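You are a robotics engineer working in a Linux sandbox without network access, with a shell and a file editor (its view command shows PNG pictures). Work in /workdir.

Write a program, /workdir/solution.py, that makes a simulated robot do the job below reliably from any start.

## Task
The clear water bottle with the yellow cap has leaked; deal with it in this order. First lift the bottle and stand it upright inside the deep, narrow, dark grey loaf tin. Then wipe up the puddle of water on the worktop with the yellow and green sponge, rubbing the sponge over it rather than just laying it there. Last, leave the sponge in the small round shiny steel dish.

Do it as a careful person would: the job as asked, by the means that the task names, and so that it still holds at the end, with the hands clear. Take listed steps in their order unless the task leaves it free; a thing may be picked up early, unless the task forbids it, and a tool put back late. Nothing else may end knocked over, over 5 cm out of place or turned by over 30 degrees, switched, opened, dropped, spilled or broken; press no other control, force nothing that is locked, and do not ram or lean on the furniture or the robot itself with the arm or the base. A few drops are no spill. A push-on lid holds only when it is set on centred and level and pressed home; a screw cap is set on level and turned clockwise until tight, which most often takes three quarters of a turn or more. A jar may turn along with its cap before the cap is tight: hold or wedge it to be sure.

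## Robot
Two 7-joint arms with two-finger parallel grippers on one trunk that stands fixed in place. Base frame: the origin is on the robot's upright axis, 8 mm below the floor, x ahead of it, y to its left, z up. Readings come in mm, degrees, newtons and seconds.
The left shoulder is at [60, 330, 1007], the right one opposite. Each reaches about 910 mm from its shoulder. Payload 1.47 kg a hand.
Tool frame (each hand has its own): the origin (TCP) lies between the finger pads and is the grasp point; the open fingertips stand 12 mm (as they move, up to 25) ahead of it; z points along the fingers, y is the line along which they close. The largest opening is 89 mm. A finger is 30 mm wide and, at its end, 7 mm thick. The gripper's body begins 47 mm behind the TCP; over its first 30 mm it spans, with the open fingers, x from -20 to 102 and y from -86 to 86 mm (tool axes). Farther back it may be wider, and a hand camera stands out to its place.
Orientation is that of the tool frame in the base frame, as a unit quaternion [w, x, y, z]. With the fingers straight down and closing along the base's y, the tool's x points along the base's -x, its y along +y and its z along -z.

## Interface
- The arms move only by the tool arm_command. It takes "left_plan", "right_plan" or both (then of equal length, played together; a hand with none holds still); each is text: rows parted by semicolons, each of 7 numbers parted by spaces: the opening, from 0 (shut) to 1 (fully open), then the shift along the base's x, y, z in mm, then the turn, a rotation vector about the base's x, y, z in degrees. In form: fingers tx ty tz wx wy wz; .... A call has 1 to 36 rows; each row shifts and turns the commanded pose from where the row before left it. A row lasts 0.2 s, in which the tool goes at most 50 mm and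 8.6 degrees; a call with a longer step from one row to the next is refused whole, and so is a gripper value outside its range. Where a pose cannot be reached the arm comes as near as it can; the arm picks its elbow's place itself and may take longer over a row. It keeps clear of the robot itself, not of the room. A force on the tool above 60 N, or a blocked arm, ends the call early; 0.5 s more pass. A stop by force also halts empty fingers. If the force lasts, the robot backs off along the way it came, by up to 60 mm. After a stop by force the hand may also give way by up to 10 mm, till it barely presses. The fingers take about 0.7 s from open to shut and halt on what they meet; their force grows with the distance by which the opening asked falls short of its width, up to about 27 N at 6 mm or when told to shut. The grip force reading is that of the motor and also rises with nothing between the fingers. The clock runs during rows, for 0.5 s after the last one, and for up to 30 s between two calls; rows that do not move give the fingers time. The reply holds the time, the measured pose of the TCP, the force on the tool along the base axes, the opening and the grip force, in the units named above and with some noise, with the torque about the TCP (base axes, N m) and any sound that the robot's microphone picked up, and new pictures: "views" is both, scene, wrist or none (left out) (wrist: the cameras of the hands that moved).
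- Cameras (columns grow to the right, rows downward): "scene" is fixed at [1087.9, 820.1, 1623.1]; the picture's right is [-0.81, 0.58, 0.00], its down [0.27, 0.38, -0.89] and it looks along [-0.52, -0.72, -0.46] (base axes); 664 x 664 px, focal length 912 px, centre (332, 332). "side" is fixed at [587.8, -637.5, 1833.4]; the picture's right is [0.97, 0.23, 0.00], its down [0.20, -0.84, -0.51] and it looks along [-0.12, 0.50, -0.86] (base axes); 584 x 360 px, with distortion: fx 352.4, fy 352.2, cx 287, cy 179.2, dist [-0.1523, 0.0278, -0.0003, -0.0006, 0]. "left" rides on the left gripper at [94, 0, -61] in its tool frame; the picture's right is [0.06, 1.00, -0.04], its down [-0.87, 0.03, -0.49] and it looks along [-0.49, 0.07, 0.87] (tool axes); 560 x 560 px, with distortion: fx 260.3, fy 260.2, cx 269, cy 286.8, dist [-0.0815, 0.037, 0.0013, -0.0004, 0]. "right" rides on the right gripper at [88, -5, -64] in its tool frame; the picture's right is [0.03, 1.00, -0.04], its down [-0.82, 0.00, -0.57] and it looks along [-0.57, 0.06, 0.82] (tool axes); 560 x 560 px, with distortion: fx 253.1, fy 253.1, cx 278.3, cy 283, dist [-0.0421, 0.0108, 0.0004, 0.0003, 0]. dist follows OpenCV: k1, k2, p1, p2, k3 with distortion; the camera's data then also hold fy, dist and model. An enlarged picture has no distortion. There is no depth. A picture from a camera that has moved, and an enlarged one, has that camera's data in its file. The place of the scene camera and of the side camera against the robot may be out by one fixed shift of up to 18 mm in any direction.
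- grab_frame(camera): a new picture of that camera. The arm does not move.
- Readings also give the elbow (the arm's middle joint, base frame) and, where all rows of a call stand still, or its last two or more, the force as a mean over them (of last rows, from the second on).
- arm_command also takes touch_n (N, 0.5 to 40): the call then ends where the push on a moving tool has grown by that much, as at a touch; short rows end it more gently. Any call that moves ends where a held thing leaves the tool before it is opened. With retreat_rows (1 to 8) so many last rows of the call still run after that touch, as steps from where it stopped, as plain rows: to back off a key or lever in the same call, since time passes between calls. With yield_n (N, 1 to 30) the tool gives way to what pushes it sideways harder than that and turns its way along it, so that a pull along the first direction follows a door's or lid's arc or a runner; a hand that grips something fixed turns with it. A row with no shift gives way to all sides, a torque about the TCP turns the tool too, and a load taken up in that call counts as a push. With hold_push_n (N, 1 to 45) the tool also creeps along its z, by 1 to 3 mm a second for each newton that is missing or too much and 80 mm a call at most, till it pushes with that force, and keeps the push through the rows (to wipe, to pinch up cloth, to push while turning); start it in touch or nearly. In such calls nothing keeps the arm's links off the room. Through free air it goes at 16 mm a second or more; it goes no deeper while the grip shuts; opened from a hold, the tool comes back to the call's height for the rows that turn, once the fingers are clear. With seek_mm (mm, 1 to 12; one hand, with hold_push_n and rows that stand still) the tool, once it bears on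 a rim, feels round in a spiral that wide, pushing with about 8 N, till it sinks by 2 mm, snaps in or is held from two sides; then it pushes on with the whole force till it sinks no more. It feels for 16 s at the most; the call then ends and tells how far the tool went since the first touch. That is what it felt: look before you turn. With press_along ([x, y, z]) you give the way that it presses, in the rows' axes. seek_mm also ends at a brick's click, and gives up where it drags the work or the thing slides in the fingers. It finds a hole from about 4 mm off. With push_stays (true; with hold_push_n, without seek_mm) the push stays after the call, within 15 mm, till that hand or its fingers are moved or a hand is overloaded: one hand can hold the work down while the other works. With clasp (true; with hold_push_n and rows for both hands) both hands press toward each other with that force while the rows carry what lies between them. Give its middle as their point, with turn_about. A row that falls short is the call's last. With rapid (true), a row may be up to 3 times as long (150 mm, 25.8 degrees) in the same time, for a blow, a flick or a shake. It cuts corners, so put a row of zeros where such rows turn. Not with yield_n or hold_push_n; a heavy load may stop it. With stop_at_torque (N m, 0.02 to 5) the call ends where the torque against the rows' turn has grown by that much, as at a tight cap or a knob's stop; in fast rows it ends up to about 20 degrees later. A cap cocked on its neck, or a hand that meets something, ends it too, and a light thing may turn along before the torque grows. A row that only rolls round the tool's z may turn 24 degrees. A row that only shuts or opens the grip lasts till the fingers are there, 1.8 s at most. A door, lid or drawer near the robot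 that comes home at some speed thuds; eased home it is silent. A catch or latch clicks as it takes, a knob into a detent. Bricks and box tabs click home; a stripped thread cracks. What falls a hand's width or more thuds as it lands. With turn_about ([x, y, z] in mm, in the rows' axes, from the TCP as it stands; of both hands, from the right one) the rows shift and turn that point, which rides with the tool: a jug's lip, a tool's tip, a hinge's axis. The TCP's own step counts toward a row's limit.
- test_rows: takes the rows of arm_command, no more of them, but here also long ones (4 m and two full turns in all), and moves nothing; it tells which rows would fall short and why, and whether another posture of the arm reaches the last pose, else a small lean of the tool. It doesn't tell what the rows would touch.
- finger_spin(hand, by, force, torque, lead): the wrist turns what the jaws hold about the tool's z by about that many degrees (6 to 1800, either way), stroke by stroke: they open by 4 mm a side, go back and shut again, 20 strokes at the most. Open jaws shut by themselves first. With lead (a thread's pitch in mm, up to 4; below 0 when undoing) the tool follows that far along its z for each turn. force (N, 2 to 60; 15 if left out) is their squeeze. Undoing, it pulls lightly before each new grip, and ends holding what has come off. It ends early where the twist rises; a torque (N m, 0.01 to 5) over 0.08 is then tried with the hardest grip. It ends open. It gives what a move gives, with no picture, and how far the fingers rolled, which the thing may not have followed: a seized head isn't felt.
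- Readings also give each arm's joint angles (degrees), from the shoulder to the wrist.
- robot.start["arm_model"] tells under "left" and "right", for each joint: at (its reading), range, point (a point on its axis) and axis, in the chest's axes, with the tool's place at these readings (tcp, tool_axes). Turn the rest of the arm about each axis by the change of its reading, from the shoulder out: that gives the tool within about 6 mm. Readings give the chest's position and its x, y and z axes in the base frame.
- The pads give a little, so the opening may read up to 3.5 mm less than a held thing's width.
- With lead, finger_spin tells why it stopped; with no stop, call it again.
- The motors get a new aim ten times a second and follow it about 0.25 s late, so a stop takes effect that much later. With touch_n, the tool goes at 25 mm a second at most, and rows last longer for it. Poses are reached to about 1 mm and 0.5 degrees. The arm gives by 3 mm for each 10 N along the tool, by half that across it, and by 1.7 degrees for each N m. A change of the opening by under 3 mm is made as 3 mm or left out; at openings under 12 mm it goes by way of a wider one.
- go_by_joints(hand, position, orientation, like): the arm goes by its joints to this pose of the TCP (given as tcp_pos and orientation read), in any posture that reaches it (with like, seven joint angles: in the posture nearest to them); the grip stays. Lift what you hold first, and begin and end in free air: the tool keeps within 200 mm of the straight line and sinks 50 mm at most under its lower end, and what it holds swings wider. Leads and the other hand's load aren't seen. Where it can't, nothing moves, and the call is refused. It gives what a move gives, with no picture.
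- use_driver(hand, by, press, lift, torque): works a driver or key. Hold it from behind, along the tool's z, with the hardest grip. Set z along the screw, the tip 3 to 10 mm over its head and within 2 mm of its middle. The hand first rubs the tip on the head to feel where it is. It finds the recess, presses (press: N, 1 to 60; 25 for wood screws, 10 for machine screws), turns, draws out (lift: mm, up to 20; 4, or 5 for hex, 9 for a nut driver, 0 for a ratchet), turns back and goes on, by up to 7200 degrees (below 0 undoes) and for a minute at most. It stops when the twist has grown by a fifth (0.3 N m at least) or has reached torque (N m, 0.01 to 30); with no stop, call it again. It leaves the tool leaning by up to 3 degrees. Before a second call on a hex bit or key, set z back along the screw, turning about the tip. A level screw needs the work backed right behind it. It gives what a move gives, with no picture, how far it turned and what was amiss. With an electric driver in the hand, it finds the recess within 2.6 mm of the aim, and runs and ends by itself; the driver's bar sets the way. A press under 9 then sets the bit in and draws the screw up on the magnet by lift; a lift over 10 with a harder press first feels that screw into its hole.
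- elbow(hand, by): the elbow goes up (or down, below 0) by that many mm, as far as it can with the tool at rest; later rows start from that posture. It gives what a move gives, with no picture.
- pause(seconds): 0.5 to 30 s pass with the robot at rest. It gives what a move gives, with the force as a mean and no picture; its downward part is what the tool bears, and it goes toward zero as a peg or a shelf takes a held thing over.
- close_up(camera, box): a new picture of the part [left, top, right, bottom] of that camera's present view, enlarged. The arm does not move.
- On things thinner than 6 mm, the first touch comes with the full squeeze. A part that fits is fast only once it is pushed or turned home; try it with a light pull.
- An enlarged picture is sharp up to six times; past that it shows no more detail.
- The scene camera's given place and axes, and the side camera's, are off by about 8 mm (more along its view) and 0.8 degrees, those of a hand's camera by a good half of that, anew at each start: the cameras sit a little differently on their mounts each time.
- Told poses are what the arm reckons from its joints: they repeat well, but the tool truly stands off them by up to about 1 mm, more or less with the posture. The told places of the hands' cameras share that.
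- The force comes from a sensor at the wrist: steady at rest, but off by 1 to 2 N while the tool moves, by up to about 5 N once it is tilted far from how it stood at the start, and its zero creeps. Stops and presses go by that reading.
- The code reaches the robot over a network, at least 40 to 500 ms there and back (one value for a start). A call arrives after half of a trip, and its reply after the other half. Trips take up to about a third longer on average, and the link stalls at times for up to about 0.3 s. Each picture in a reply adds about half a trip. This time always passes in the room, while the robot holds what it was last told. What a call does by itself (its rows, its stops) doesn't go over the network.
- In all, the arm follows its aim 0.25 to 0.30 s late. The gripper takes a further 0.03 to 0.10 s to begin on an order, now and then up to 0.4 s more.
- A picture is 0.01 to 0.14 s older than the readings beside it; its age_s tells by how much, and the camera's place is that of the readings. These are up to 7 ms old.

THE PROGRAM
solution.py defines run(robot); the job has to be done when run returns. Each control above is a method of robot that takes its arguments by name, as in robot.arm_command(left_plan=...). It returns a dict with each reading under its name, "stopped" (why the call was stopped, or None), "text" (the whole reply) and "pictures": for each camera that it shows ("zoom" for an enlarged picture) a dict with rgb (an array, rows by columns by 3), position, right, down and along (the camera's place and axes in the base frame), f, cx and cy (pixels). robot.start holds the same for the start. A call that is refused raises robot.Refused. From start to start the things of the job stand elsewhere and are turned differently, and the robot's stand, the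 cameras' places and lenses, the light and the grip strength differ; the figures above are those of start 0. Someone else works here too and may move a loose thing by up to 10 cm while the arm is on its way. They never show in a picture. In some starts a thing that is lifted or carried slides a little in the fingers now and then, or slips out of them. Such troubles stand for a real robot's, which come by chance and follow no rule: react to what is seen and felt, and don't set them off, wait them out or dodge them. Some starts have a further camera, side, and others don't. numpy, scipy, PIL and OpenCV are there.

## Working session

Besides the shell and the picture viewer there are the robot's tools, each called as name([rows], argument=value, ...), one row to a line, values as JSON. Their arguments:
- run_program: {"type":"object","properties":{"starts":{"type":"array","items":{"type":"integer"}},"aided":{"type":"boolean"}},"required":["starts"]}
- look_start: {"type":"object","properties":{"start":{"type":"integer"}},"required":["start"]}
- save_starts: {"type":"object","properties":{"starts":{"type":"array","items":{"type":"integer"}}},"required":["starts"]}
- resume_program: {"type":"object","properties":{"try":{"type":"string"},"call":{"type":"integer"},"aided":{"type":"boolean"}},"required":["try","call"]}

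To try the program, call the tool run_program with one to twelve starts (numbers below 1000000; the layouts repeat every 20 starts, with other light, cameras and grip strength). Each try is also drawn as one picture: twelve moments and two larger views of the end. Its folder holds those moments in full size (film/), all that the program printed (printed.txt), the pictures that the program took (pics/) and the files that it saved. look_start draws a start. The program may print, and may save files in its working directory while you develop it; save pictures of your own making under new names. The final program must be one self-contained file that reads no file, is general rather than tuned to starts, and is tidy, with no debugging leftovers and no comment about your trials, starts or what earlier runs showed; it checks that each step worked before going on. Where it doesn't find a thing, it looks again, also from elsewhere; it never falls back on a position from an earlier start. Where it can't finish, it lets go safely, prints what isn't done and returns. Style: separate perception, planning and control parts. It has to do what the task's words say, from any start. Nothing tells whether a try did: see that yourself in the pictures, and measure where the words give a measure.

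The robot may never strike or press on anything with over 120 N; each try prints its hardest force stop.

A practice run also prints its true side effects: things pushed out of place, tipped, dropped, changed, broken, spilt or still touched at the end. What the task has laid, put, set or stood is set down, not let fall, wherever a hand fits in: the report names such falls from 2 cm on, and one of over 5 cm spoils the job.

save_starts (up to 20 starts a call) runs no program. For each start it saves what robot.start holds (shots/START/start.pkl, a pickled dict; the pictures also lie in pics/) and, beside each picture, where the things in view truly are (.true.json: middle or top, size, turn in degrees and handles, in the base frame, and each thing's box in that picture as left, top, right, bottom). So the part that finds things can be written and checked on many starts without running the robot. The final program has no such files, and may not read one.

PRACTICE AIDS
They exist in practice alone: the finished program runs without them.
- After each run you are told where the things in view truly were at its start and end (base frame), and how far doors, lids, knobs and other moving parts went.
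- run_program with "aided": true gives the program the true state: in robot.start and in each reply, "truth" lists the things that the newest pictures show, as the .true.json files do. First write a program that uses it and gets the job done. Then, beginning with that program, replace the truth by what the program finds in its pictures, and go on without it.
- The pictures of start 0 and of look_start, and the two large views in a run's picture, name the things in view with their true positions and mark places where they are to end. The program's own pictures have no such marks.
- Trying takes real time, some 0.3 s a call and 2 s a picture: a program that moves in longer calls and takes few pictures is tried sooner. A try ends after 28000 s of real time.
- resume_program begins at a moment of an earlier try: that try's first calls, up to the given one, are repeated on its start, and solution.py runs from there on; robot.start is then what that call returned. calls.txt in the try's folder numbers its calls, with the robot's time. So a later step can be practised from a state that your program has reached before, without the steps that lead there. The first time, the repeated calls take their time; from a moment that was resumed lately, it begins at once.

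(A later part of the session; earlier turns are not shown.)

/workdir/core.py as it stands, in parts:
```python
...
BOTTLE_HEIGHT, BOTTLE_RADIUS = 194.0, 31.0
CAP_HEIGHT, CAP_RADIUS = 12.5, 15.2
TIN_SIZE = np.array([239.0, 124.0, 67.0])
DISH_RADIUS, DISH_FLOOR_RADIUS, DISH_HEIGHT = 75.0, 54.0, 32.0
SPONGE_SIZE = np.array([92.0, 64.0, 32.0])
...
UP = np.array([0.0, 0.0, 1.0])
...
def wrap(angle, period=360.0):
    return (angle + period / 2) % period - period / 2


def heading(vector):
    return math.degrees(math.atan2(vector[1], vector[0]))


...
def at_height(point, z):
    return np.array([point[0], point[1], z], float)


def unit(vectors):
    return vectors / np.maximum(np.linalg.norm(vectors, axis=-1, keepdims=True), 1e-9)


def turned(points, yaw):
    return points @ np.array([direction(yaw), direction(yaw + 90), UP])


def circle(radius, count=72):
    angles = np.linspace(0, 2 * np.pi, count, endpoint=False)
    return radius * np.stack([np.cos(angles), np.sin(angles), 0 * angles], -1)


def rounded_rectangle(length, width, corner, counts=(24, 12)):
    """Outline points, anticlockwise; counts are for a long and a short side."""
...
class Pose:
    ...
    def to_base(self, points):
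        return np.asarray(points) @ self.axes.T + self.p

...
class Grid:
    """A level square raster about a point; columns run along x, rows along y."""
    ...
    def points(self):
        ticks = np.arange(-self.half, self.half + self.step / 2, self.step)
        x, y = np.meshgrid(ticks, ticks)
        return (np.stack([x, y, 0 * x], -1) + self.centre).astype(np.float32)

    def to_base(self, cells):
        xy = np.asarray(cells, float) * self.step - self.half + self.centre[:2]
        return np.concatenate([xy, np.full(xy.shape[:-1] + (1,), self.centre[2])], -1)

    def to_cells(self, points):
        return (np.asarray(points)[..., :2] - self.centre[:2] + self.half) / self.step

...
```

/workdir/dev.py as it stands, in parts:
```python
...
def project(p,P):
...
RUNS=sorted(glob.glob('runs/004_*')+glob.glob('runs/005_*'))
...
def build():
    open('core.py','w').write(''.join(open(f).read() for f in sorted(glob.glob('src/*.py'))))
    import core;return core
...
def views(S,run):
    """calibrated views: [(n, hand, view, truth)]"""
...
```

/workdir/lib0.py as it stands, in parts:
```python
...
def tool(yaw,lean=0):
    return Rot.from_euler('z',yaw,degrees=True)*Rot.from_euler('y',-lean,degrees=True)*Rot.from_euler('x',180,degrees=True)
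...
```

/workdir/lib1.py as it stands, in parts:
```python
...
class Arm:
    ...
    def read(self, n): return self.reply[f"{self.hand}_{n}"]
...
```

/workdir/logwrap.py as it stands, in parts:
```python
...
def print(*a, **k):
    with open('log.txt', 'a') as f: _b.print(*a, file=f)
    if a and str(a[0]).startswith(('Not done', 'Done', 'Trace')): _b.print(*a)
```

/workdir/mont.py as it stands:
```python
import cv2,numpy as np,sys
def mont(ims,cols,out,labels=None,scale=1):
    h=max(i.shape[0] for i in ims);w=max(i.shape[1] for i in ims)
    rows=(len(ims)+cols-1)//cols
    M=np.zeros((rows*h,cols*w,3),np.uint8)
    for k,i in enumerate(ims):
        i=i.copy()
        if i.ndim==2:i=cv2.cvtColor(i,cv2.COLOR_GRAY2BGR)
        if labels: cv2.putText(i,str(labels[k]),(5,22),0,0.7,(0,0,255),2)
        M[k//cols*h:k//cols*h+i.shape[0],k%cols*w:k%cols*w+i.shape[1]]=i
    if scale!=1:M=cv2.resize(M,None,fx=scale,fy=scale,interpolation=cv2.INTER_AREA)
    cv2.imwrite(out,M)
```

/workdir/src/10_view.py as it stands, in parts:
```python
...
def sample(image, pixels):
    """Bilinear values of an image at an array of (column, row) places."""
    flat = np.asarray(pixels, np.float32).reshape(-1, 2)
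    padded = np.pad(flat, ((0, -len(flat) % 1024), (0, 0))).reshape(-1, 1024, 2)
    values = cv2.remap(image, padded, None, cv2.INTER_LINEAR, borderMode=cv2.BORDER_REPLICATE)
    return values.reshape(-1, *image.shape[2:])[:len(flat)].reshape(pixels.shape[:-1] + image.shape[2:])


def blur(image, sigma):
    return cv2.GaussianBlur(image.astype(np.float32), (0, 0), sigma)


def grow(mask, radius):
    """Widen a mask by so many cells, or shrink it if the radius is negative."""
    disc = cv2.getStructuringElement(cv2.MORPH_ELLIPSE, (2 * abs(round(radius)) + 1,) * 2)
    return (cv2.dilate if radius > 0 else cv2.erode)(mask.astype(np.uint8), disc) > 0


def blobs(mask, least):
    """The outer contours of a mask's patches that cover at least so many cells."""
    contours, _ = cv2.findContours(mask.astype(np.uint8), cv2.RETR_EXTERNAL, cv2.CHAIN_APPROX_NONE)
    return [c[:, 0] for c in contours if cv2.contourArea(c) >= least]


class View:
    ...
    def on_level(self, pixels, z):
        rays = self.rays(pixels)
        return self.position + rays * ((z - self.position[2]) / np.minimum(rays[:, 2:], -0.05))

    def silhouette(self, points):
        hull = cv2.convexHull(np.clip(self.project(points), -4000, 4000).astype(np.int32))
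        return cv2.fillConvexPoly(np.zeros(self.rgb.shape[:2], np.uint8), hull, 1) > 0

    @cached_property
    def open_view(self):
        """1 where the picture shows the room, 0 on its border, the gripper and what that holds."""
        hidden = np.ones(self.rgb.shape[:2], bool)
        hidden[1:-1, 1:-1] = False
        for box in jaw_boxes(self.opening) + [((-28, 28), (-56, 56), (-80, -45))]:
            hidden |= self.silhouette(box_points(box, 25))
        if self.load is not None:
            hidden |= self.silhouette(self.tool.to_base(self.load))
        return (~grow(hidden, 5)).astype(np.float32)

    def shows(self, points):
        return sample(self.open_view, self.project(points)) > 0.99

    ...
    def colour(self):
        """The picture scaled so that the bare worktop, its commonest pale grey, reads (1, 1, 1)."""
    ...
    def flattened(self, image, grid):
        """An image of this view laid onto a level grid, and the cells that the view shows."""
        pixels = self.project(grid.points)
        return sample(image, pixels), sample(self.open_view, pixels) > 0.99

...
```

View /workdir/v/a.png

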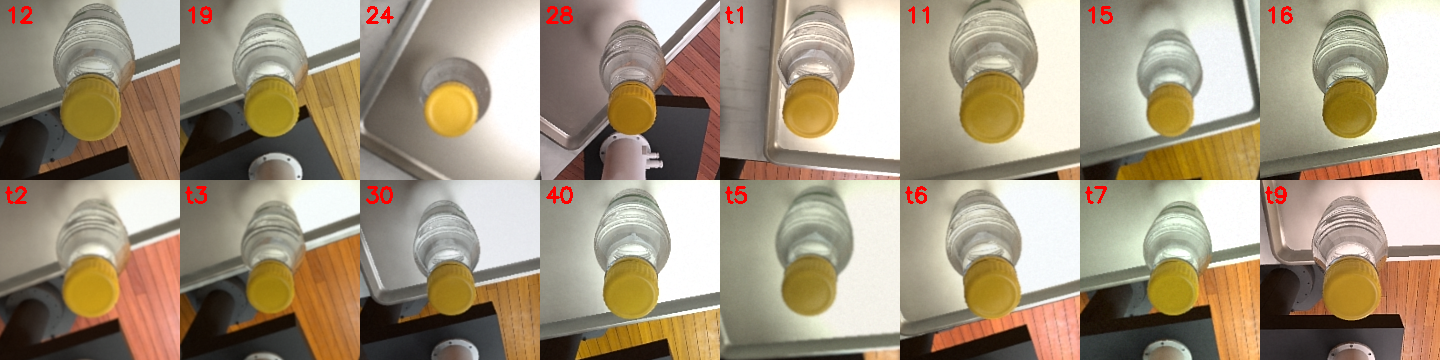

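```bash
cd /workdir; python3 - <<'E'
s=open('src/10_view.py').read()
s=s.replace('''    @cached_property
    def log_colour(self):''','''    @cached_property
    def hsv(self):
        return cv2.split(cv2.cvtColor(self.colour.astype(np.float32), cv2.COLOR_RGB2HSV))

    @cached_property
    def log_colour(self):''')
open('src/10_view.py','w').write(s)
E
cat > src/20_things.py <<'E'
# ======================================================================================
# Perception: the things of the job
# ======================================================================================

@dataclass(frozen=True)
class Cap:
    """The cap of the standing bottle, by the middle of its top."""
    top: np.ndarray
    scale: float = 1.0

    @property
    def solid(self):
        ring = circle(CAP_RADIUS, 32)
        return self.top + self.scale * np.concatenate([0.92 * ring, ring - 1.5 * UP, ring - CAP_HEIGHT * UP])

    @property
    def bottle(self):
        rings = [(CAP_RADIUS + 2, 0), (BOTTLE_RADIUS + 2, 65), (BOTTLE_RADIUS + 2, BOTTLE_HEIGHT)]
        return self.top + self.scale * np.concatenate([circle(r, 16) - depth * UP for r, depth in rings])


@dataclass(frozen=True)
class Sponge:
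    """The sponge as it lies, by the middle of its underside; yaw is along its length."""
    foot: np.ndarray
    yaw: float
    size: np.ndarray

    @property
    def outline(self):
        return self.foot + turned(rounded_rectangle(*self.size[:2], 7.0, (2, 2)), self.yaw)

    @property
    def solid(self):
        return np.concatenate([self.outline + UP, self.outline + (self.size[2] - 1) * UP])


@dataclass(frozen=True)
class Tin:
    """The loaf tin, by the middle of its underside; yaw is along its length."""
    foot: np.ndarray
    yaw: float = 0.0
    scale: float = 1.0
    YAWS = range(0, 180, 5)

    @property
    def height(self):
        return TIN_SIZE[2] * self.scale

    def ring(self, inset, height):
        outline = rounded_rectangle(*(TIN_SIZE[:2] - 2 * inset), max(16.0 - inset, 6.0))
        return self.foot + self.scale * turned(outline + height * UP, self.yaw)

    @property
    def rim(self):
        return self.ring(0, TIN_SIZE[2])

    @property
    def edges(self):
        return [self.rim, self.ring(6, TIN_SIZE[2])]

    @property
    def solid(self):
        return np.concatenate([self.rim, self.ring(15, 0)])

    def looks_right(self, view):
        """Dark grey within, and mostly paler round about."""
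        inside = np.concatenate([self.ring(inset, TIN_SIZE[2]) for inset in (4, 15, 30, 45)])
        return (share(view, inside, lambda s, v: (v < 0.72) & (s < 0.3)) > 0.7
                and share(view, self.ring(-16, TIN_SIZE[2]), lambda s, v: v > 0.5) > 0.35)


@dataclass(frozen=True)
class Dish:
    """The round steel dish, by the middle of its underside."""
    foot: np.ndarray
    yaw: float = 0.0
    scale: float = 1.0
    YAWS = (0,)

    @property
    def height(self):
        return DISH_HEIGHT * self.scale

    def ring(self, radius, height, count=72):
        return self.foot + self.scale * (circle(radius, count) + height * UP)

    @property
    def rim(self):
        return self.ring(DISH_RADIUS, DISH_HEIGHT)

    @property
    def edges(self):
        return [self.rim, self.ring(DISH_FLOOR_RADIUS, 2, 36)]

    @property
    def solid(self):
        return np.concatenate(self.edges)

    def looks_right(self, view):
        """Colourless and nowhere black within, with the pale worktop round about."""
        inside = np.concatenate([self.ring(radius, DISH_HEIGHT) for radius in (15, 30, 45, 60)])
        return (share(view, inside, lambda s, v: (v > 0.15) & (s < 0.35)) > 0.9
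                and share(view, self.ring(DISH_RADIUS + 15, DISH_HEIGHT), lambda s, v: (v > 0.5) & (s < 0.2)) > 0.4)


def share(view, points, test):
    """The part of the visible points whose saturation and brightness pass a test."""
    pixels = view.project(points[view.shows(points)])
    return test(sample(view.hsv[1], pixels), sample(view.hsv[2], pixels)).mean() if len(pixels) else 0.0


def yellow(view, lowest_hue=37):
    hue, saturation, value = view.hsv
    return (hue > lowest_hue) & (hue < 70) & (saturation > 0.38) & (value > 0.2)


def green(view):
    hue, saturation, value = view.hsv
    return (hue >= 70) & (hue < 170) & (saturation > 0.14) & (saturation * value > 0.055)


def fit_silhouettes(sightings, make, start, spread):
    """Fit a convex thing to its outlines in several views; gives it and its misfit in pixels."""
    ways = circle(1, 36)[:, :2].T
    seen = [(view, (outline @ ways).max(0) + 0.3) for view, outline in sightings]
    start = np.asarray(start, float)

    def misfit(x):
        solid = make(x).solid
        return np.concatenate([(view.project(solid) @ ways).max(0) - extent for view, extent in seen])

    x = least_squares(lambda x: np.r_[misfit(x), 2 * (x - start) / spread], start,
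                      loss="soft_l1", x_scale=spread, max_nfev=25).x
    return make(x), np.sqrt(np.mean(misfit(x) ** 2))


def whole_blobs(view, mask, least):
    """Outlines of the compact patches that nothing of the gripper or the picture's border cuts."""
    free = grow(view.open_view > 0, -2)
    return [c for c in blobs(grow(grow(mask, -1), 1), least)
            if free[c[:, 1], c[:, 0]].mean() > 0.95 and cv2.contourArea(c) > 0.85 * cv2.contourArea(cv2.convexHull(c))]


def fit_cap(sightings, guess):
    return fit_silhouettes(sightings, lambda x: Cap(x[:3], x[3]), [*guess.top, guess.scale], [200, 200, 40, 0.03])


def spot_cap(view, guess):
    """The standing bottle's cap in one view, at about the height of guess: (cap, outline) or None."""
    found = []
    near_green = grow(grow(green(view), -2), 5)
    for lowest_hue in (35, 39, 43, 47):
        for outline in whole_blobs(view, yellow(view, lowest_hue), 60):
            footprint = view.on_level(outline, guess.top[2] - 6)
            width = min(cv2.minAreaRect(footprint[:, :2].astype(np.float32))[1])
            if not 22 < width < 42 or near_green[outline[:, 1], outline[:, 0]].mean() > 0.25:
                continue
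            cap, misfit = fit_cap([(view, outline)], replace(guess, top=footprint.mean(0) + 6 * UP))
            doubt = misfit / math.sqrt(cv2.contourArea(outline)) + abs(cap.top[2] - guess.top[2]) / 1500
            found.append((doubt, cap, outline))
    best = min(found, key=lambda f: f[0], default=None)
    return best[1:] if best and best[0] < 0.06 else None


def fit_sponge(sightings, guess, height_spread):
    return fit_silhouettes(sightings, lambda x: Sponge(x[:3], x[3], x[4:]), [*guess.foot, guess.yaw, *guess.size],
                           [200, 200, height_spread, 90, 3, 2, 0.7])


def spot_sponge(view, worktop):
    """The sponge in one view, lying on any of its faces: (sponge, outline) or None."""
    found, greens = [], green(view)
    for lowest_hue in (38, 45):
        for outline in whole_blobs(view, grow(grow(greens | yellow(view, lowest_hue), 1), -1), 250):
            footprint = view.on_level(outline, worktop + SPONGE_SIZE[2])[:, :2].astype(np.float32)
            centre, sides, angle = cv2.minAreaRect(footprint)
            patch = cv2.fillPoly(np.zeros(greens.shape, np.uint8), [outline], 1) > 0
            if not (25 < min(sides) < 115 and 70 < max(sides) < 150):
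                continue
            yaw = angle + (90 if sides[0] < sides[1] else 0)
            for size, turn, handicap in ((SPONGE_SIZE, 0, 0), (SPONGE_SIZE, 90, 0), (SPONGE_SIZE[[0, 2, 1]], 0, 0.01)):
                sponge, misfit = fit_sponge([(view, outline)], Sponge(at_height(centre, worktop), yaw + turn, size), 1)
                doubt = (misfit / math.sqrt(patch.sum()) + np.abs(sponge.size - size).sum() / 1200
                         + handicap + 0.012 * (greens[patch].mean() < 0.1))
                found.append((doubt, sponge, outline))
    best = min(found, key=lambda f: f[0], default=None)
    return best[1:] if best and best[0] < 0.035 else None


def edge_field(image, softness=0.012):
    """Edge directions with doubled angles, of length up to 1 whatever the contrast."""
    gx, gy = (cv2.Sobel(image, cv2.CV_32F, *order) / 8 for order in ((1, 0), (0, 1)))
    xx, yy, xy = (gx * gx).mean(2), (gy * gy).mean(2), (gx * gy).mean(2)
    return np.stack([xx - yy, 2 * xy], -1) / (xx + yy + softness ** 2)[..., None]


def outline_normals(closed):
    return unit((np.roll(closed, -1, 0) - np.roll(closed, 1, 0))[:, ::-1] * [1, -1])


def vessel_candidates(kind, view, worktop, count=4):
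    """The places where a view's edges best follow the rim of a tin or dish."""
    blank = kind(np.zeros(3))
    grid = view.field(worktop + blank.height, 3.0)
    flat, shown = view.flattened(blur(view.log_colour, 0.8), grid)
    field = blur(edge_field(flat, 0.03) * grow(shown, -2)[..., None], 1.3)
    stamp = Grid(np.zeros(3), 150.0, grid.step)
    shapes = [kind(np.zeros(3), yaw, scale) for yaw in kind.YAWS for scale in (0.94, 1.0, 1.06)]
    best, which = np.full(shown.shape, -1.0, np.float32), np.zeros(shown.shape, int)
    for index, shape in enumerate(shapes):
        cells = stamp.to_cells(shape.rim)
        nx, ny = outline_normals(cells).T
        kernel = np.zeros(stamp.points.shape[:2] + (2,), np.float32)
        kernel[tuple(np.round(cells[:, ::-1]).astype(int).T)] = np.stack([nx * nx - ny * ny, 2 * nx * ny], -1)
        score = sum(cv2.filter2D(field[..., i], -1, kernel[..., i] / len(cells), borderType=cv2.BORDER_CONSTANT)
                    for i in (0, 1))
        which[score > best] = index
        best = np.maximum(best, score)
    peaks = np.argwhere((best == ndimage.maximum_filter(best, 9)) & (best > 0.15))
    placed = (replace(shapes[which[row, column]], foot=at_height(grid.to_base([column, row]), worktop))
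              for row, column in sorted(peaks, key=lambda peak: -best[tuple(peak)])[:40])
    return list(itertools.islice((vessel for vessel in placed if vessel.looks_right(view)), count))


def nearest_edges(view, curve, reach):
    """For each point of a closed curve, the best picture edge across it within reach (mm):
    its pixel, the curve's normal there, its strength (0 to 1; NaN if hidden) and its offset."""
    pixels = view.project(curve)
    normals = outline_normals(pixels)
    span = max(2.0, reach * view.focal[0] / np.linalg.norm(curve.mean(0) - view.position))
    offsets = np.linspace(-span, span, 41)
    places = pixels[:, None] + offsets[:, None] * normals[:, None]
    across, along = normals[:, None], (normals[:, ::-1] * [1, -1])[:, None]
    step = sum(sample(view.log_colour, places + k * along + across) - sample(view.log_colour, places + k * along - across)
               for k in (-2, 0, 2)) / 3
    strength = np.sqrt((step ** 2).mean(2))
    crest = (strength >= np.roll(strength, 1, 1)) & (strength >= np.roll(strength, -1, 1))
    crest[:, [0, -1]] = False
    strength = crest * strength ** 2 / (strength ** 2 + 0.04 ** 2)
    pick = np.arange(len(curve)), np.argmax(strength * np.exp(-0.5 * (offsets / span) ** 2), axis=1)
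    return places[pick], normals, np.where(view.shows(curve), strength[pick], np.nan), offsets[pick[1]]


def fit_vessel(vessel, views, height_spread=0.1, scale_spread=0.03):
    """Pull a tin or dish onto the edges in the views."""
    start = x = np.array([*vessel.foot, vessel.yaw, vessel.scale])
    spread = np.array([30, 30, height_spread, 15, scale_spread])

    def make(x):
        return type(vessel)(x[:3], x[3], x[4])

    def errors(x, edges):
        curves = make(x).edges
        gaps = [((view.project(curves[i]) - pixels) * normals).sum(1) * np.nan_to_num(strength)
                for view, i, (pixels, normals, strength, _) in edges]
        return np.concatenate(gaps + [3 * (x - start) / spread])

    for reach in (7, 5, 3, 2):
        edges = [(view, i, nearest_edges(view, curve, reach)) for view in views for i, curve in enumerate(make(x).edges)]
        x = least_squares(errors, x, loss="soft_l1", f_scale=0.7, x_scale=spread, max_nfev=8, args=(edges,)).x
    return make(x)


def rim_support(vessel, view):
    """How much of the visible rim lies on edges of the picture, from 0 to 1."""
    _, _, strength, offset = nearest_edges(view, vessel.rim, 2.5)
    return np.nansum(strength * (np.abs(offset) < 2.0)) / max(np.isfinite(strength).sum(), 0.5 * len(strength))


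def spot_vessel(kind, view, worktop):
    """The tin or the dish in one view, or None."""
    fitted = [fit_vessel(vessel, [view]) for vessel in vessel_candidates(kind, view, worktop)]
    rated = [(rim_support(v, view), v) for v in fitted if v.looks_right(view) and abs(v.scale - 1) < 0.13]
    support, vessel = max(rated, key=lambda r: r[0], default=(0, None))
    return vessel if support > 0.62 else None


E
cat > t_det.py <<'E'
from dev import *
import time
S=build();what=sys.argv[1]
R=[];bad=[];lab=[];t0=time.time();cnt=0
for run in RUNS[int(sys.argv[2])::int(sys.argv[3])] if len(sys.argv)>2 else RUNS:
    for n,h,v,T in views(S,run):
        z0=T['loaf tin']['foot_top_z'][0];b=T['water bottle'];cnt+=1
        if what=='cap':
            if v.tool.p[2]<1150 or v.opening<80: continue
            tr=S.Cap(np.array([*b['centre'][:2],b['foot_top_z'][1]+3.3]),b['size'][2]/190)
            r=S.spot_cap(v,S.Cap(np.array([0,0,1110.])));o=r and r[0]
            if o: e=[*(o.top-tr.top),0,100*(o.scale-tr.scale),0]
        elif what=='sponge':
            c=np.array(T['sponge']['corners'])[:,:2];ed=max([c[1]-c[0],c[2]-c[1]],key=np.linalg.norm)
            tr=S.Sponge(S.at_height(T['sponge']['centre'],z0),S.heading(ed),S.SPONGE_SIZE)
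            r=S.spot_sponge(v,z0);o=r and r[0]
            if o: e=[*(o.foot-tr.foot),S.wrap(o.yaw-tr.yaw,180),*o.size]
        else:
            K,t=(S.Tin,T['loaf tin']) if what=='tin' else (S.Dish,T['steel parts dish'])
            tr=K(S.at_height(t['centre'],z0),t['yaw'],t['size'][0]/(239 if K is S.Tin else 154))
            o=S.spot_vessel(K,v,z0)
            if o: e=[*(o.foot-tr.foot),S.wrap(o.yaw-tr.yaw,180)*(K is S.Tin),100*(o.scale-tr.scale),100*S.rim_support(o,v)]
        vis=v.shows(tr.solid).mean()
        wrong=o and np.linalg.norm(e[:2])>(20 if what=='cap' else 6)
        if o and not wrong: R.append(e)
        if wrong or (not o and vis>(0.99 if what in('cap','sponge') else 0.7)):
            print(run[-7:],n,h[0],'vis %.2f'%vis,np.array(e) if o else 'missed')
            im=v.rgb[...,::-1].copy()
            if o:
                for u in v.project(o.solid): cv2.circle(im,tuple(u.astype(int)),2,(0,0,255),-1)
            bad.append(cv2.resize(im,(300,300),interpolation=cv2.INTER_AREA));lab.append(f'{run[-2:]} {n}')
R=np.array(R);print(what,len(R),'s/view %.2f'%((time.time()-t0)/cnt),'\nmean',R.mean(0),'\nstd',R.std(0),'\nmin',R.min(0),'\nmax',R.max(0))
if bad: mont(bad[:18],6,f'v/{what}.png',lab)
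E
export OMP_NUM_THREADS=1 OPENBLAS_NUM_THREADS=1; (python3 t_det.py cap > o1; python3 t_det.py dish >o3) 2>&1 & (python3 t_det.py sponge > o2 ; python3 t_det.py tin 0 2 >o4) 2>&1; wait; for f in o1 o2 o3 o4; do wc -l $f; tail -n 17 $f; done
```

```text
45 o1
start40 26 r vis 1.00 [ 1.  20.8 10.   0.   0.7  0. ]
_start5 0 r vis 1.00 missed
_start5 23 l vis 1.00 [ 0.3 29.4  1.4  0.   2.7  0. ]
_start6 0 r vis 1.00 [-28.1  18.9  14.2   0.   -2.5   0. ]
_start6 10 r vis 1.00 [-19.  -37.3  31.3   0.   -2.4   0. ]
_start6 23 l vis 1.00 missed
_start6 26 r vis 1.00 [-3.1 21.5 10.3  0.  -2.5  0. ]
_start7 10 r vis 1.00 missed
_start7 26 r vis 1.00 missed
_start7 28 r vis 1.00 missed
_start9 26 r vis 1.00 missed
_start9 28 r vis 1.00 missed
cap 79 s/view 0.05 
mean [ 0.7  0.2 -0.1  0.   0.2  0. ] 
std [2.8 3.9 7.6 0.  2.5 0. ] 
min [ -7.5 -16.  -17.9   0.   -4.2   0. ] 
max [ 7.3 14.2 19.1  0.   3.7  0. ]
24 o2
start11 0 r vis 1.00 missed
start11 19 l vis 1.00 missed
start15 0 r vis 1.00 missed
start16 0 r vis 1.00 missed
_start2 0 r vis 1.00 missed
_start3 0 r vis 1.00 missed
start30 0 r vis 1.00 missed
start30 0 l vis 1.00 missed
start40 0 r vis 1.00 missed
_start5 0 r vis 1.00 missed
_start7 0 r vis 1.00 missed
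_start9 0 r vis 1.00 missed
sponge 75 s/view 0.15 
mean [ 0.1  0.5 -0.  -0.1 91.7 62.9 31.9] 
std [0.9 1.  0.  0.6 1.3 0.9 0.1] 
min [-1.9 -2.4 -0.1 -1.8 87.8 59.7 31.8] 
max [ 2.4  2.8  0.   1.6 94.1 64.2 32. ]
119 o3
_start7 17 l vis 1.00 missed
_start7 19 l vis 1.00 [ 3.9 -6.  -0.   0.   4.7 77.1]
_start7 21 l vis 1.00 missed
_start7 30 r vis 0.00 [  253.4 -1028.2     0.      0.     -5.8    77.7]
_start7 39 r vis 0.00 [  -8.6 -450.8   -0.     0.    -0.3   64.5]
_start9 0 l vis 1.00 [-8.5  3.8  0.  -0.   6.3 89.8]
_start9 3 l vis 0.78 [ 8.3 43.9  0.  -0.  -4.2 85. ]
_start9 5 l vis 1.00 [ 3.   5.3  0.  -0.   6.1 70.9]
_start9 8 r vis 0.00 [ 278.2 -937.5    0.    -0.     0.4   68.3]
_start9 10 r vis 0.00 [ 272.6 -948.2   -0.    -0.    -1.3   80.2]
_start9 30 r vis 0.00 [ 291.1 -942.8   -0.    -0.    -7.2   92.9]
_start9 49 r vis 0.35 [  37.4 -320.9   -0.    -0.    -0.4   65. ]
dish 109 s/view 0.31 
mean [ 0.9  1.1 -0.   0.   3.1 82. ] 
std [2.3 2.5 0.  0.  2.  9.1] 
min [-5.8 -5.3 -0.  -0.  -2.5 63.9] 
max [ 5.6  5.2  0.  -0.   6.8 98.9]
90 o4
_start7 3 l vis 0.00 [153.9 939.7   0.   82.8   8.1  80.2]
_start7 10 r vis 0.62 [-471.2 -566.2    0.   -22.3   -3.8   64.4]
_start7 13 l vis 0.00 [147.2 495.6  -0.   74.1   0.7  77.4]
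_start7 15 l vis 0.00 [147.6 495.9  -0.   74.    6.6  86.7]
_start7 17 l vis 0.79 [239.6 446.4  -0.   74.2  -8.6  66.1]
_start7 19 l vis 0.53 [-10.4  15.7   0.    0.6   8.   80.4]
_start7 26 r vis 0.96 [ 3.3  5.3  0.   2.3 -3.4 85. ]
_start7 28 r vis 0.95 [ 3.9  5.4  0.  -1.5 -4.  81. ]
_start7 32 r vis 0.73 [  8.8 -77.4   0.   -7.4   2.5  78.6]
_start7 34 r vis 0.48 [  2.1 -84.9  -0.   -7.4  -5.7  87. ]
_start7 39 r vis 0.33 [   0.  -230.6    0.    -7.2   -3.8   63.9]
_start7 45 r vis 0.61 [ 5.8  3.9 -0.   0.1 -5.4 93.2]
tin 75 s/view 1.75 
mean [ 0.8  1.5  0.  -0.2 -2.4 86.7] 
std [2.1 1.7 0.  1.3 1.4 7.7] 
min [-4.  -2.9 -0.  -3.  -6.5 64. ] 
max [ 5.   4.8  0.   2.7  2.  98.8]
```

```bash
cd /workdir && ls -la && ls src runs && cat src/00_head.py
```

```text
total 140
drwxr-xr-x  8 agent agent  4096 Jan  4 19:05 .
drwxr-xr-x 22 root  root   4096 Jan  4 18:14 ..
-rw-r--r--  1 agent agent  3476 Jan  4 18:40 collect.py
-rw-r--r--  1 agent agent 27859 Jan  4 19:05 core.py
-rw-r--r--  1 agent agent  3960 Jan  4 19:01 dev.py
-rw-r--r--  1 agent agent  2161 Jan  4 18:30 lib0.py
-rw-r--r--  1 agent agent  4206 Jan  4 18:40 lib1.py
-rw-r--r--  1 agent agent  1800 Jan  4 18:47 logwrap.py
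-rw-r--r--  1 agent agent   575 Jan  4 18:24 mont.py
-rw-r--r--  1 agent agent  1746 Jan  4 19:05 o1
-rw-r--r--  1 agent agent   720 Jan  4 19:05 o2
-rw-r--r--  1 agent agent  6923 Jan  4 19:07 o3
-rw-r--r--  1 agent agent  5154 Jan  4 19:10 o4
drwxr-xr-x  2 agent agent  4096 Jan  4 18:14 pics
drwxr-xr-x 21 agent agent  4096 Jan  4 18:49 runs
drwxr-xr-x 22 agent agent  4096 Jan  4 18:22 shots
-rw-r--r--  1 agent agent   122 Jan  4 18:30 show.sh
-rw-r--r--  1 agent agent  9482 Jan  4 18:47 solution.py
drwxr-xr-x  2 agent agent  4096 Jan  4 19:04 src
drwxr-xr-x  3 agent agent  4096 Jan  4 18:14 start0
-rw-r--r--  1 agent agent   858 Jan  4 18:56 t_cal.py
-rw-r--r--  1 agent agent  2043 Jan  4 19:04 t_det.py
-rw-r--r--  1 agent agent   367 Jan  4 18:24 tab.py
drwxr-xr-x  2 agent agent  4096 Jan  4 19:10 v
runs:
002_start0
003_start10
003_start34
004_start12
004_start19
004_start24
004_start28
005_start1
005_start11
005_start15
005_start16
005_start2
005_start3
005_start30
005_start40
005_start5
005_start6
005_start7
005_start9

src:
00_head.py
10_view.py
20_things.py
"""Stand the leaking bottle in the loaf tin, rub up the puddle, leave the sponge in the dish.

The file has five parts: geometry, perception, planning, control and the job itself.
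Lengths are in mm, angles in degrees, forces in N, places in the robot's base frame.
"""
import itertools
import math
from dataclasses import dataclass, replace
from functools import cached_property

import cv2
import numpy as np
from scipy import ndimage
from scipy.optimize import least_squares
from scipy.spatial.transform import Rotation

# Rough figures that the searches start from; the true ones are measured.
WORKTOP_GUESS = 914.0
BOTTLE_HEIGHT, BOTTLE_RADIUS = 194.0, 31.0
CAP_HEIGHT, CAP_RADIUS = 12.5, 15.2
TIN_SIZE = np.array([239.0, 124.0, 67.0])
DISH_RADIUS, DISH_FLOOR_RADIUS, DISH_HEIGHT = 75.0, 54.0, 32.0
SPONGE_SIZE = np.array([92.0, 64.0, 32.0])

FULL_OPENING = 89.0


# ======================================================================================
# Geometry
# ======================================================================================

UP = np.array([0.0, 0.0, 1.0])
FLIP = Rotation.from_euler("x", 180, degrees=True)


def wrap(angle, period=360.0):
    return (angle + period / 2) % period - period / 2


def heading(vector):
    return math.degrees(math.atan2(vector[1], vector[0]))


def direction(angle):
    return np.array([math.cos(math.radians(angle)), math.sin(math.radians(angle)), 0.0])


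def level_distance(a, b):
    return math.hypot(a[0] - b[0], a[1] - b[1])


def at_height(point, z):
    return np.array([point[0], point[1], z], float)


def unit(vectors):
    return vectors / np.maximum(np.linalg.norm(vectors, axis=-1, keepdims=True), 1e-9)


def turned(points, yaw):
    return points @ np.array([direction(yaw), direction(yaw + 90), UP])


def circle(radius, count=72):
    angles = np.linspace(0, 2 * np.pi, count, endpoint=False)
    return radius * np.stack([np.cos(angles), np.sin(angles), 0 * angles], -1)


def rounded_rectangle(length, width, corner, counts=(24, 12)):
    """Outline points, anticlockwise; counts are for a long and a short side."""
    a, b = length / 2 - corner, width / 2 - corner
    centres = np.array([[a, b, 0], [-a, b, 0], [-a, -b, 0], [a, -b, 0], [a, b, 0]])
    ring = circle(corner, 12)
    parts = []
    for i in range(4):
        parts.append(centres[i] + ring[3 * i + 1:3 * i + 3])
        parts.append(np.linspace(centres[i], centres[i + 1], counts[i % 2]) + ring[(3 * i + 3) % 12])
    return np.concatenate(parts)


def box_points(box, spacing=math.inf):
    """A lattice through a box given as three (low, high) pairs; by default its corners."""
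    ticks = [np.linspace(lo, hi, 2 + int(abs(hi - lo) / spacing)) for lo, hi in box]
    return np.array(list(itertools.product(*ticks)))


def fingertip_lead(opening):
    """How far the fingertips stand ahead of the TCP; they swing forward as they close."""
    return math.sqrt(55.0 ** 2 - (opening / 2 - 9.0) ** 2) - 30.0


def jaw_boxes(opening):
    """The two fingers and their two linkages, as boxes in the tool frame."""
    half, tip = opening / 2, fingertip_lead(opening)
    fingers = [((-15, 15), (s * half, s * (half + 11)), (tip - 42, tip)) for s in (-1, 1)]
    links = [((-16, 16), (s * max(half - 22, 0), s * (half + 41)), (-70, tip - 36)) for s in (-1, 1)]
    return fingers + links


@dataclass(frozen=True)
class Pose:
    """A tool pose. With no pitch and roll the fingers point down and yaw is the heading of the
    camera's side. Pitch leans the fingers toward that heading; roll tips the closing line."""
    p: np.ndarray
    yaw: float
    pitch: float = 0.0
    roll: float = 0.0

    @cached_property
    def rotation(self):
        return Rotation.from_euler("ZXY", [self.yaw, self.roll, -self.pitch], degrees=True) * FLIP

    @cached_property
    def axes(self):
        return self.rotation.as_matrix()

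    def at(self, p):
        return replace(self, p=np.asarray(p, float))

    def raised(self, height):
        return self.at(self.p + height * UP)

    def backed(self, distance):
        return self.at(self.p - distance * self.axes[:, 2])

    def to_base(self, points):
        return np.asarray(points) @ self.axes.T + self.p

    def to_tool(self, points):
        return (np.asarray(points) - self.p) @ self.axes


@dataclass(frozen=True)
class Grid:
    """A level square raster about a point; columns run along x, rows along y."""
    centre: np.ndarray
    half: float
    step: float

    @cached_property
    def points(self):
        ticks = np.arange(-self.half, self.half + self.step / 2, self.step)
        x, y = np.meshgrid(ticks, ticks)
        return (np.stack([x, y, 0 * x], -1) + self.centre).astype(np.float32)

    def to_base(self, cells):
        xy = np.asarray(cells, float) * self.step - self.half + self.centre[:2]
        return np.concatenate([xy, np.full(xy.shape[:-1] + (1,), self.centre[2])], -1)

    def to_cells(self, points):
        return (np.asarray(points)[..., :2] - self.centre[:2] + self.half) / self.step

    def mask_of(self, outline):
        mask = np.zeros(self.points.shape[:2], np.uint8)
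        return cv2.fillPoly(mask, [np.round(self.to_cells(outline)).astype(np.int32)], 1) > 0
```

```bash
cd /workdir && cat src/10_view.py
```

```text
# ======================================================================================
# Perception: hand cameras
# ======================================================================================

def sample(image, pixels):
    """Bilinear values of an image at an array of (column, row) places."""
    flat = np.asarray(pixels, np.float32).reshape(-1, 2)
    padded = np.pad(flat, ((0, -len(flat) % 1024), (0, 0))).reshape(-1, 1024, 2)
    values = cv2.remap(image, padded, None, cv2.INTER_LINEAR, borderMode=cv2.BORDER_REPLICATE)
    return values.reshape(-1, *image.shape[2:])[:len(flat)].reshape(pixels.shape[:-1] + image.shape[2:])


def blur(image, sigma):
    return cv2.GaussianBlur(image.astype(np.float32), (0, 0), sigma)


def grow(mask, radius):
    """Widen a mask by so many cells, or shrink it if the radius is negative."""
    disc = cv2.getStructuringElement(cv2.MORPH_ELLIPSE, (2 * abs(round(radius)) + 1,) * 2)
    return (cv2.dilate if radius > 0 else cv2.erode)(mask.astype(np.uint8), disc) > 0


def blobs(mask, least):
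    """The outer contours of a mask's patches that cover at least so many cells."""
    contours, _ = cv2.findContours(mask.astype(np.uint8), cv2.RETR_EXTERNAL, cv2.CHAIN_APPROX_NONE)
    return [c[:, 0] for c in contours if cv2.contourArea(c) >= least]


class View:
    """One picture of a hand camera, placed by the latest estimate of that camera's mount."""

    def __init__(self, picture, tool, opening, mount, load=None):
        self.rgb = np.asarray(picture["rgb"], np.uint8)
        self.tool, self.opening, self.mount, self.load = tool, opening, mount, load
        self.told_position = np.array(picture["position"], float)
        self.told_axes = np.array([picture[name] for name in ("right", "down", "along")], float)
        self.focal = np.array([picture["f"], picture.get("fy") or picture["f"]], float)
        self.middle = np.array([picture["cx"], picture["cy"]], float)
        self.dist = np.zeros(5) if picture.get("dist") is None else np.array(picture["dist"], float)

    @property
    def position(self):
        return self.told_position + self.mount.shift @ self.told_axes

    @property
    def axes(self):
        return self.mount.turn @ self.told_axes

    def project(self, points):
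        local = (points - self.position) @ self.axes.T
        depth = np.maximum(local[..., 2], 1.0)
        x, y = local[..., 0] / depth, local[..., 1] / depth
        k1, k2, p1, p2, k3 = self.dist
        r2 = np.minimum(x * x + y * y, 3.0)
        gain = 1 + r2 * (k1 + r2 * (k2 + r2 * k3)) + 2 * np.clip(p1 * y + p2 * x, -0.01, 0.01)
        return np.stack([x * gain + p2 * r2, y * gain + p1 * r2], -1) * self.focal + self.middle

    def local_rays(self, pixels):
        flat = ((np.asarray(pixels, float) - self.middle) / self.focal).reshape(-1, 1, 2)
        ideal = cv2.undistortPoints(flat, np.eye(3), self.dist)[:, 0]
        return unit(np.column_stack([ideal, np.ones(len(ideal))]))

    def rays(self, pixels):
        return self.local_rays(pixels) @ self.axes

    def on_level(self, pixels, z):
        rays = self.rays(pixels)
        return self.position + rays * ((z - self.position[2]) / np.minimum(rays[:, 2:], -0.05))

    def silhouette(self, points):
        hull = cv2.convexHull(np.clip(self.project(points), -4000, 4000).astype(np.int32))
        return cv2.fillConvexPoly(np.zeros(self.rgb.shape[:2], np.uint8), hull, 1) > 0

    @cached_property
    def open_view(self):
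        """1 where the picture shows the room, 0 on its border, the gripper and what that holds."""
        hidden = np.ones(self.rgb.shape[:2], bool)
        hidden[1:-1, 1:-1] = False
        for box in jaw_boxes(self.opening) + [((-28, 28), (-56, 56), (-80, -45))]:
            hidden |= self.silhouette(box_points(box, 25))
        if self.load is not None:
            hidden |= self.silhouette(self.tool.to_base(self.load))
        return (~grow(hidden, 5)).astype(np.float32)

    def shows(self, points):
        return sample(self.open_view, self.project(points)) > 0.99

    @cached_property
    def colour(self):
        """The picture scaled so that the bare worktop, its commonest pale grey, reads (1, 1, 1)."""
        image = blur(self.rgb, 0.7)
        pixels = image[::4, ::4][self.open_view[::4, ::4] > 0]
        pale = pixels[(pixels.min(1) > 0.68 * pixels.max(1)) & (pixels.max(1) > 60)]
        if len(pale) < 50:
            return image / 170.0
        low, high = np.percentile(pale.sum(1), [55, 92])
        return image / np.median(pale[(pale.sum(1) >= low) & (pale.sum(1) <= high)], axis=0)

    @cached_property
    def hsv(self):
        return cv2.split(cv2.cvtColor(self.colour.astype(np.float32), cv2.COLOR_RGB2HSV))

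    @cached_property
    def log_colour(self):
        return np.log(self.colour + 0.08)

    def flattened(self, image, grid):
        """An image of this view laid onto a level grid, and the cells that the view shows."""
        pixels = self.project(grid.points)
        return sample(image, pixels), sample(self.open_view, pixels) > 0.99

    def field(self, z, step):
        """A grid over what the view shows of a level."""
        return Grid(self.on_level([self.middle - [0, 60]], z)[0], 1.35 * (self.position[2] - z) + 40, step)

    @cached_property
    def landmarks(self):
        """Rays (camera axes) and descriptors of distinct spots, found in a view from above."""
        grid = self.field(WORKTOP_GUESS, 1.4)
        flat, shown = self.flattened(cv2.cvtColor(self.rgb, cv2.COLOR_RGB2GRAY), grid)
        flat = (255 * np.sqrt(flat / 255)).astype(np.uint8)
        finder = cv2.SIFT_create(700, contrastThreshold=0.015)
        spots, descriptors = finder.detectAndCompute(flat, grow(shown, -6).astype(np.uint8))
        if len(spots) < 8:
            return None
        return self.local_rays(self.project(grid.to_base([spot.pt for spot in spots]))), descriptors


def ray_gaps(first, second, first_rays, second_rays):
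    """Where pairs of rays from two views pass each other: signed gaps and middle points."""
    a, b = first_rays @ first.axes, second_rays @ second.axes
    base, normal = second.position - first.position, np.cross(a, b)
    sine = np.maximum(np.linalg.norm(normal, axis=1), 1e-6)
    along = (np.cross(base, b) * normal).sum(1) / sine ** 2
    return normal @ base / sine, first.position + a * along[:, None]


def fingertip_outline(opening):
    """Points on the fingertips' outline as the hand camera sees it, and the way out of the
    finger at each (tool frame)."""
    half, tip = opening / 2 + 0.5, fingertip_lead(opening)
    edges = [((-15, half, tip - 28), (-15, half, tip - 5), 10, (-1, -1, 0)),
             ((-10, half, tip), (10, half, tip), 10, (0, -1, 1)),
             ((14, half + 2.5, tip), (14, half + 5.5, tip), 6, (1, 0, 1)),
             ((15, half + 7, tip - 10), (15, half + 7, tip - 4), 6, (1, 1, 0))]
    points = np.concatenate([np.linspace(a, b, count) for a, b, count, _ in edges])
    outward = unit(np.concatenate([np.tile(way, (count, 1)) for _, _, count, way in edges]))
    return np.concatenate([points, points * [1, -1, 1]]), np.concatenate([outward, outward * [1, -1, 1]])


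class Mount:
    """How a hand camera truly sits, against its told place: a shift and a turn in its own axes.

    The open fingertips in its pictures give the shift; spots seen from several poses give both."""

    def __init__(self):
        self.shift, self.turn = np.zeros(3), np.eye(3)
        self.views, self.matches = [], []

    def learn(self, view):
        self.views.append(view)
        fingers = self._find_fingertips()
        self._solve(fingers)
        for earlier in self.views[-6:-1]:
            self._match(earlier, view)
        self._solve(fingers)

    def _find_fingertips(self):
        view = self.views[-1]
        brightest = np.log(blur(np.max([v.rgb.max(2) for v in self.views], axis=0), 1.0) + 25)
        points, outward = fingertip_outline(view.opening)
        edge = view.tool.to_base(points)
        along = np.gradient(view.project(edge).reshape(-1, 2, 2), axis=1).reshape(-1, 2)
        normals = unit(along[:, ::-1] * [1, -1])
        away = view.project(view.tool.to_base(points + outward)) - view.project(edge)
        normals *= np.sign((normals * away).sum(1, keepdims=True))
        best = np.zeros(3)
        for span, spacing, reach in ((14, 2.0, 4.0), (2, 0.5, 1.5)):
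            shifts = best + box_points([(-span, span), (-span, span), (-2 * span, 2 * span)], spacing)
            pixels = view.project(edge - ((shifts - self.shift) @ view.told_axes)[:, None])
            rise = sample(brightest, pixels + reach * normals) - sample(brightest, pixels - reach * normals)
            pick = np.argmax(np.minimum(rise, 0.7).mean(1))
            best = shifts[pick]
        clear = rise[pick] > 0.15
        return view, edge[clear], pixels[pick][clear], normals[clear]

    def _match(self, first, second):
        if None in (first.landmarks, second.landmarks) or np.linalg.norm(first.position - second.position) < 50:
            return
        pairs = cv2.BFMatcher().knnMatch(first.landmarks[1], second.landmarks[1], k=2)
        pairs = np.array([(a.queryIdx, a.trainIdx) for a, b in pairs if a.distance < 0.75 * b.distance])
        if len(pairs) == 0:
            return
        a, b = first.landmarks[0][pairs[:, 0]], second.landmarks[0][pairs[:, 1]]
        gaps, points = ray_gaps(first, second, a, b)
        good = (np.abs(gaps) < 15) & (np.abs(points[:, 2] - WORKTOP_GUESS - 30) < 80)
        if good.sum() >= 4:
            self.matches.append((first, second, a[good], b[good]))

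    def _solve(self, fingers):
        view, edge, pixels, normals = fingers

        def errors(x):
            self.shift, self.turn = x[:3], Rotation.from_rotvec(x[3:], degrees=True).as_matrix()
            tips = ((view.project(edge) - pixels) * normals).sum(1)
            gaps = [ray_gaps(*match)[0] for match in self.matches]
            softened = [np.sign(g) * np.sqrt(np.log1p(np.square(g / 0.8))) for g in gaps]
            return np.concatenate([x[:3] / [4, 4, 10], x[3:] / 0.4, tips / 2, *softened])

        start = np.r_[self.shift, Rotation.from_matrix(self.turn).as_rotvec(degrees=True)]
        errors(least_squares(errors, start).x)
```

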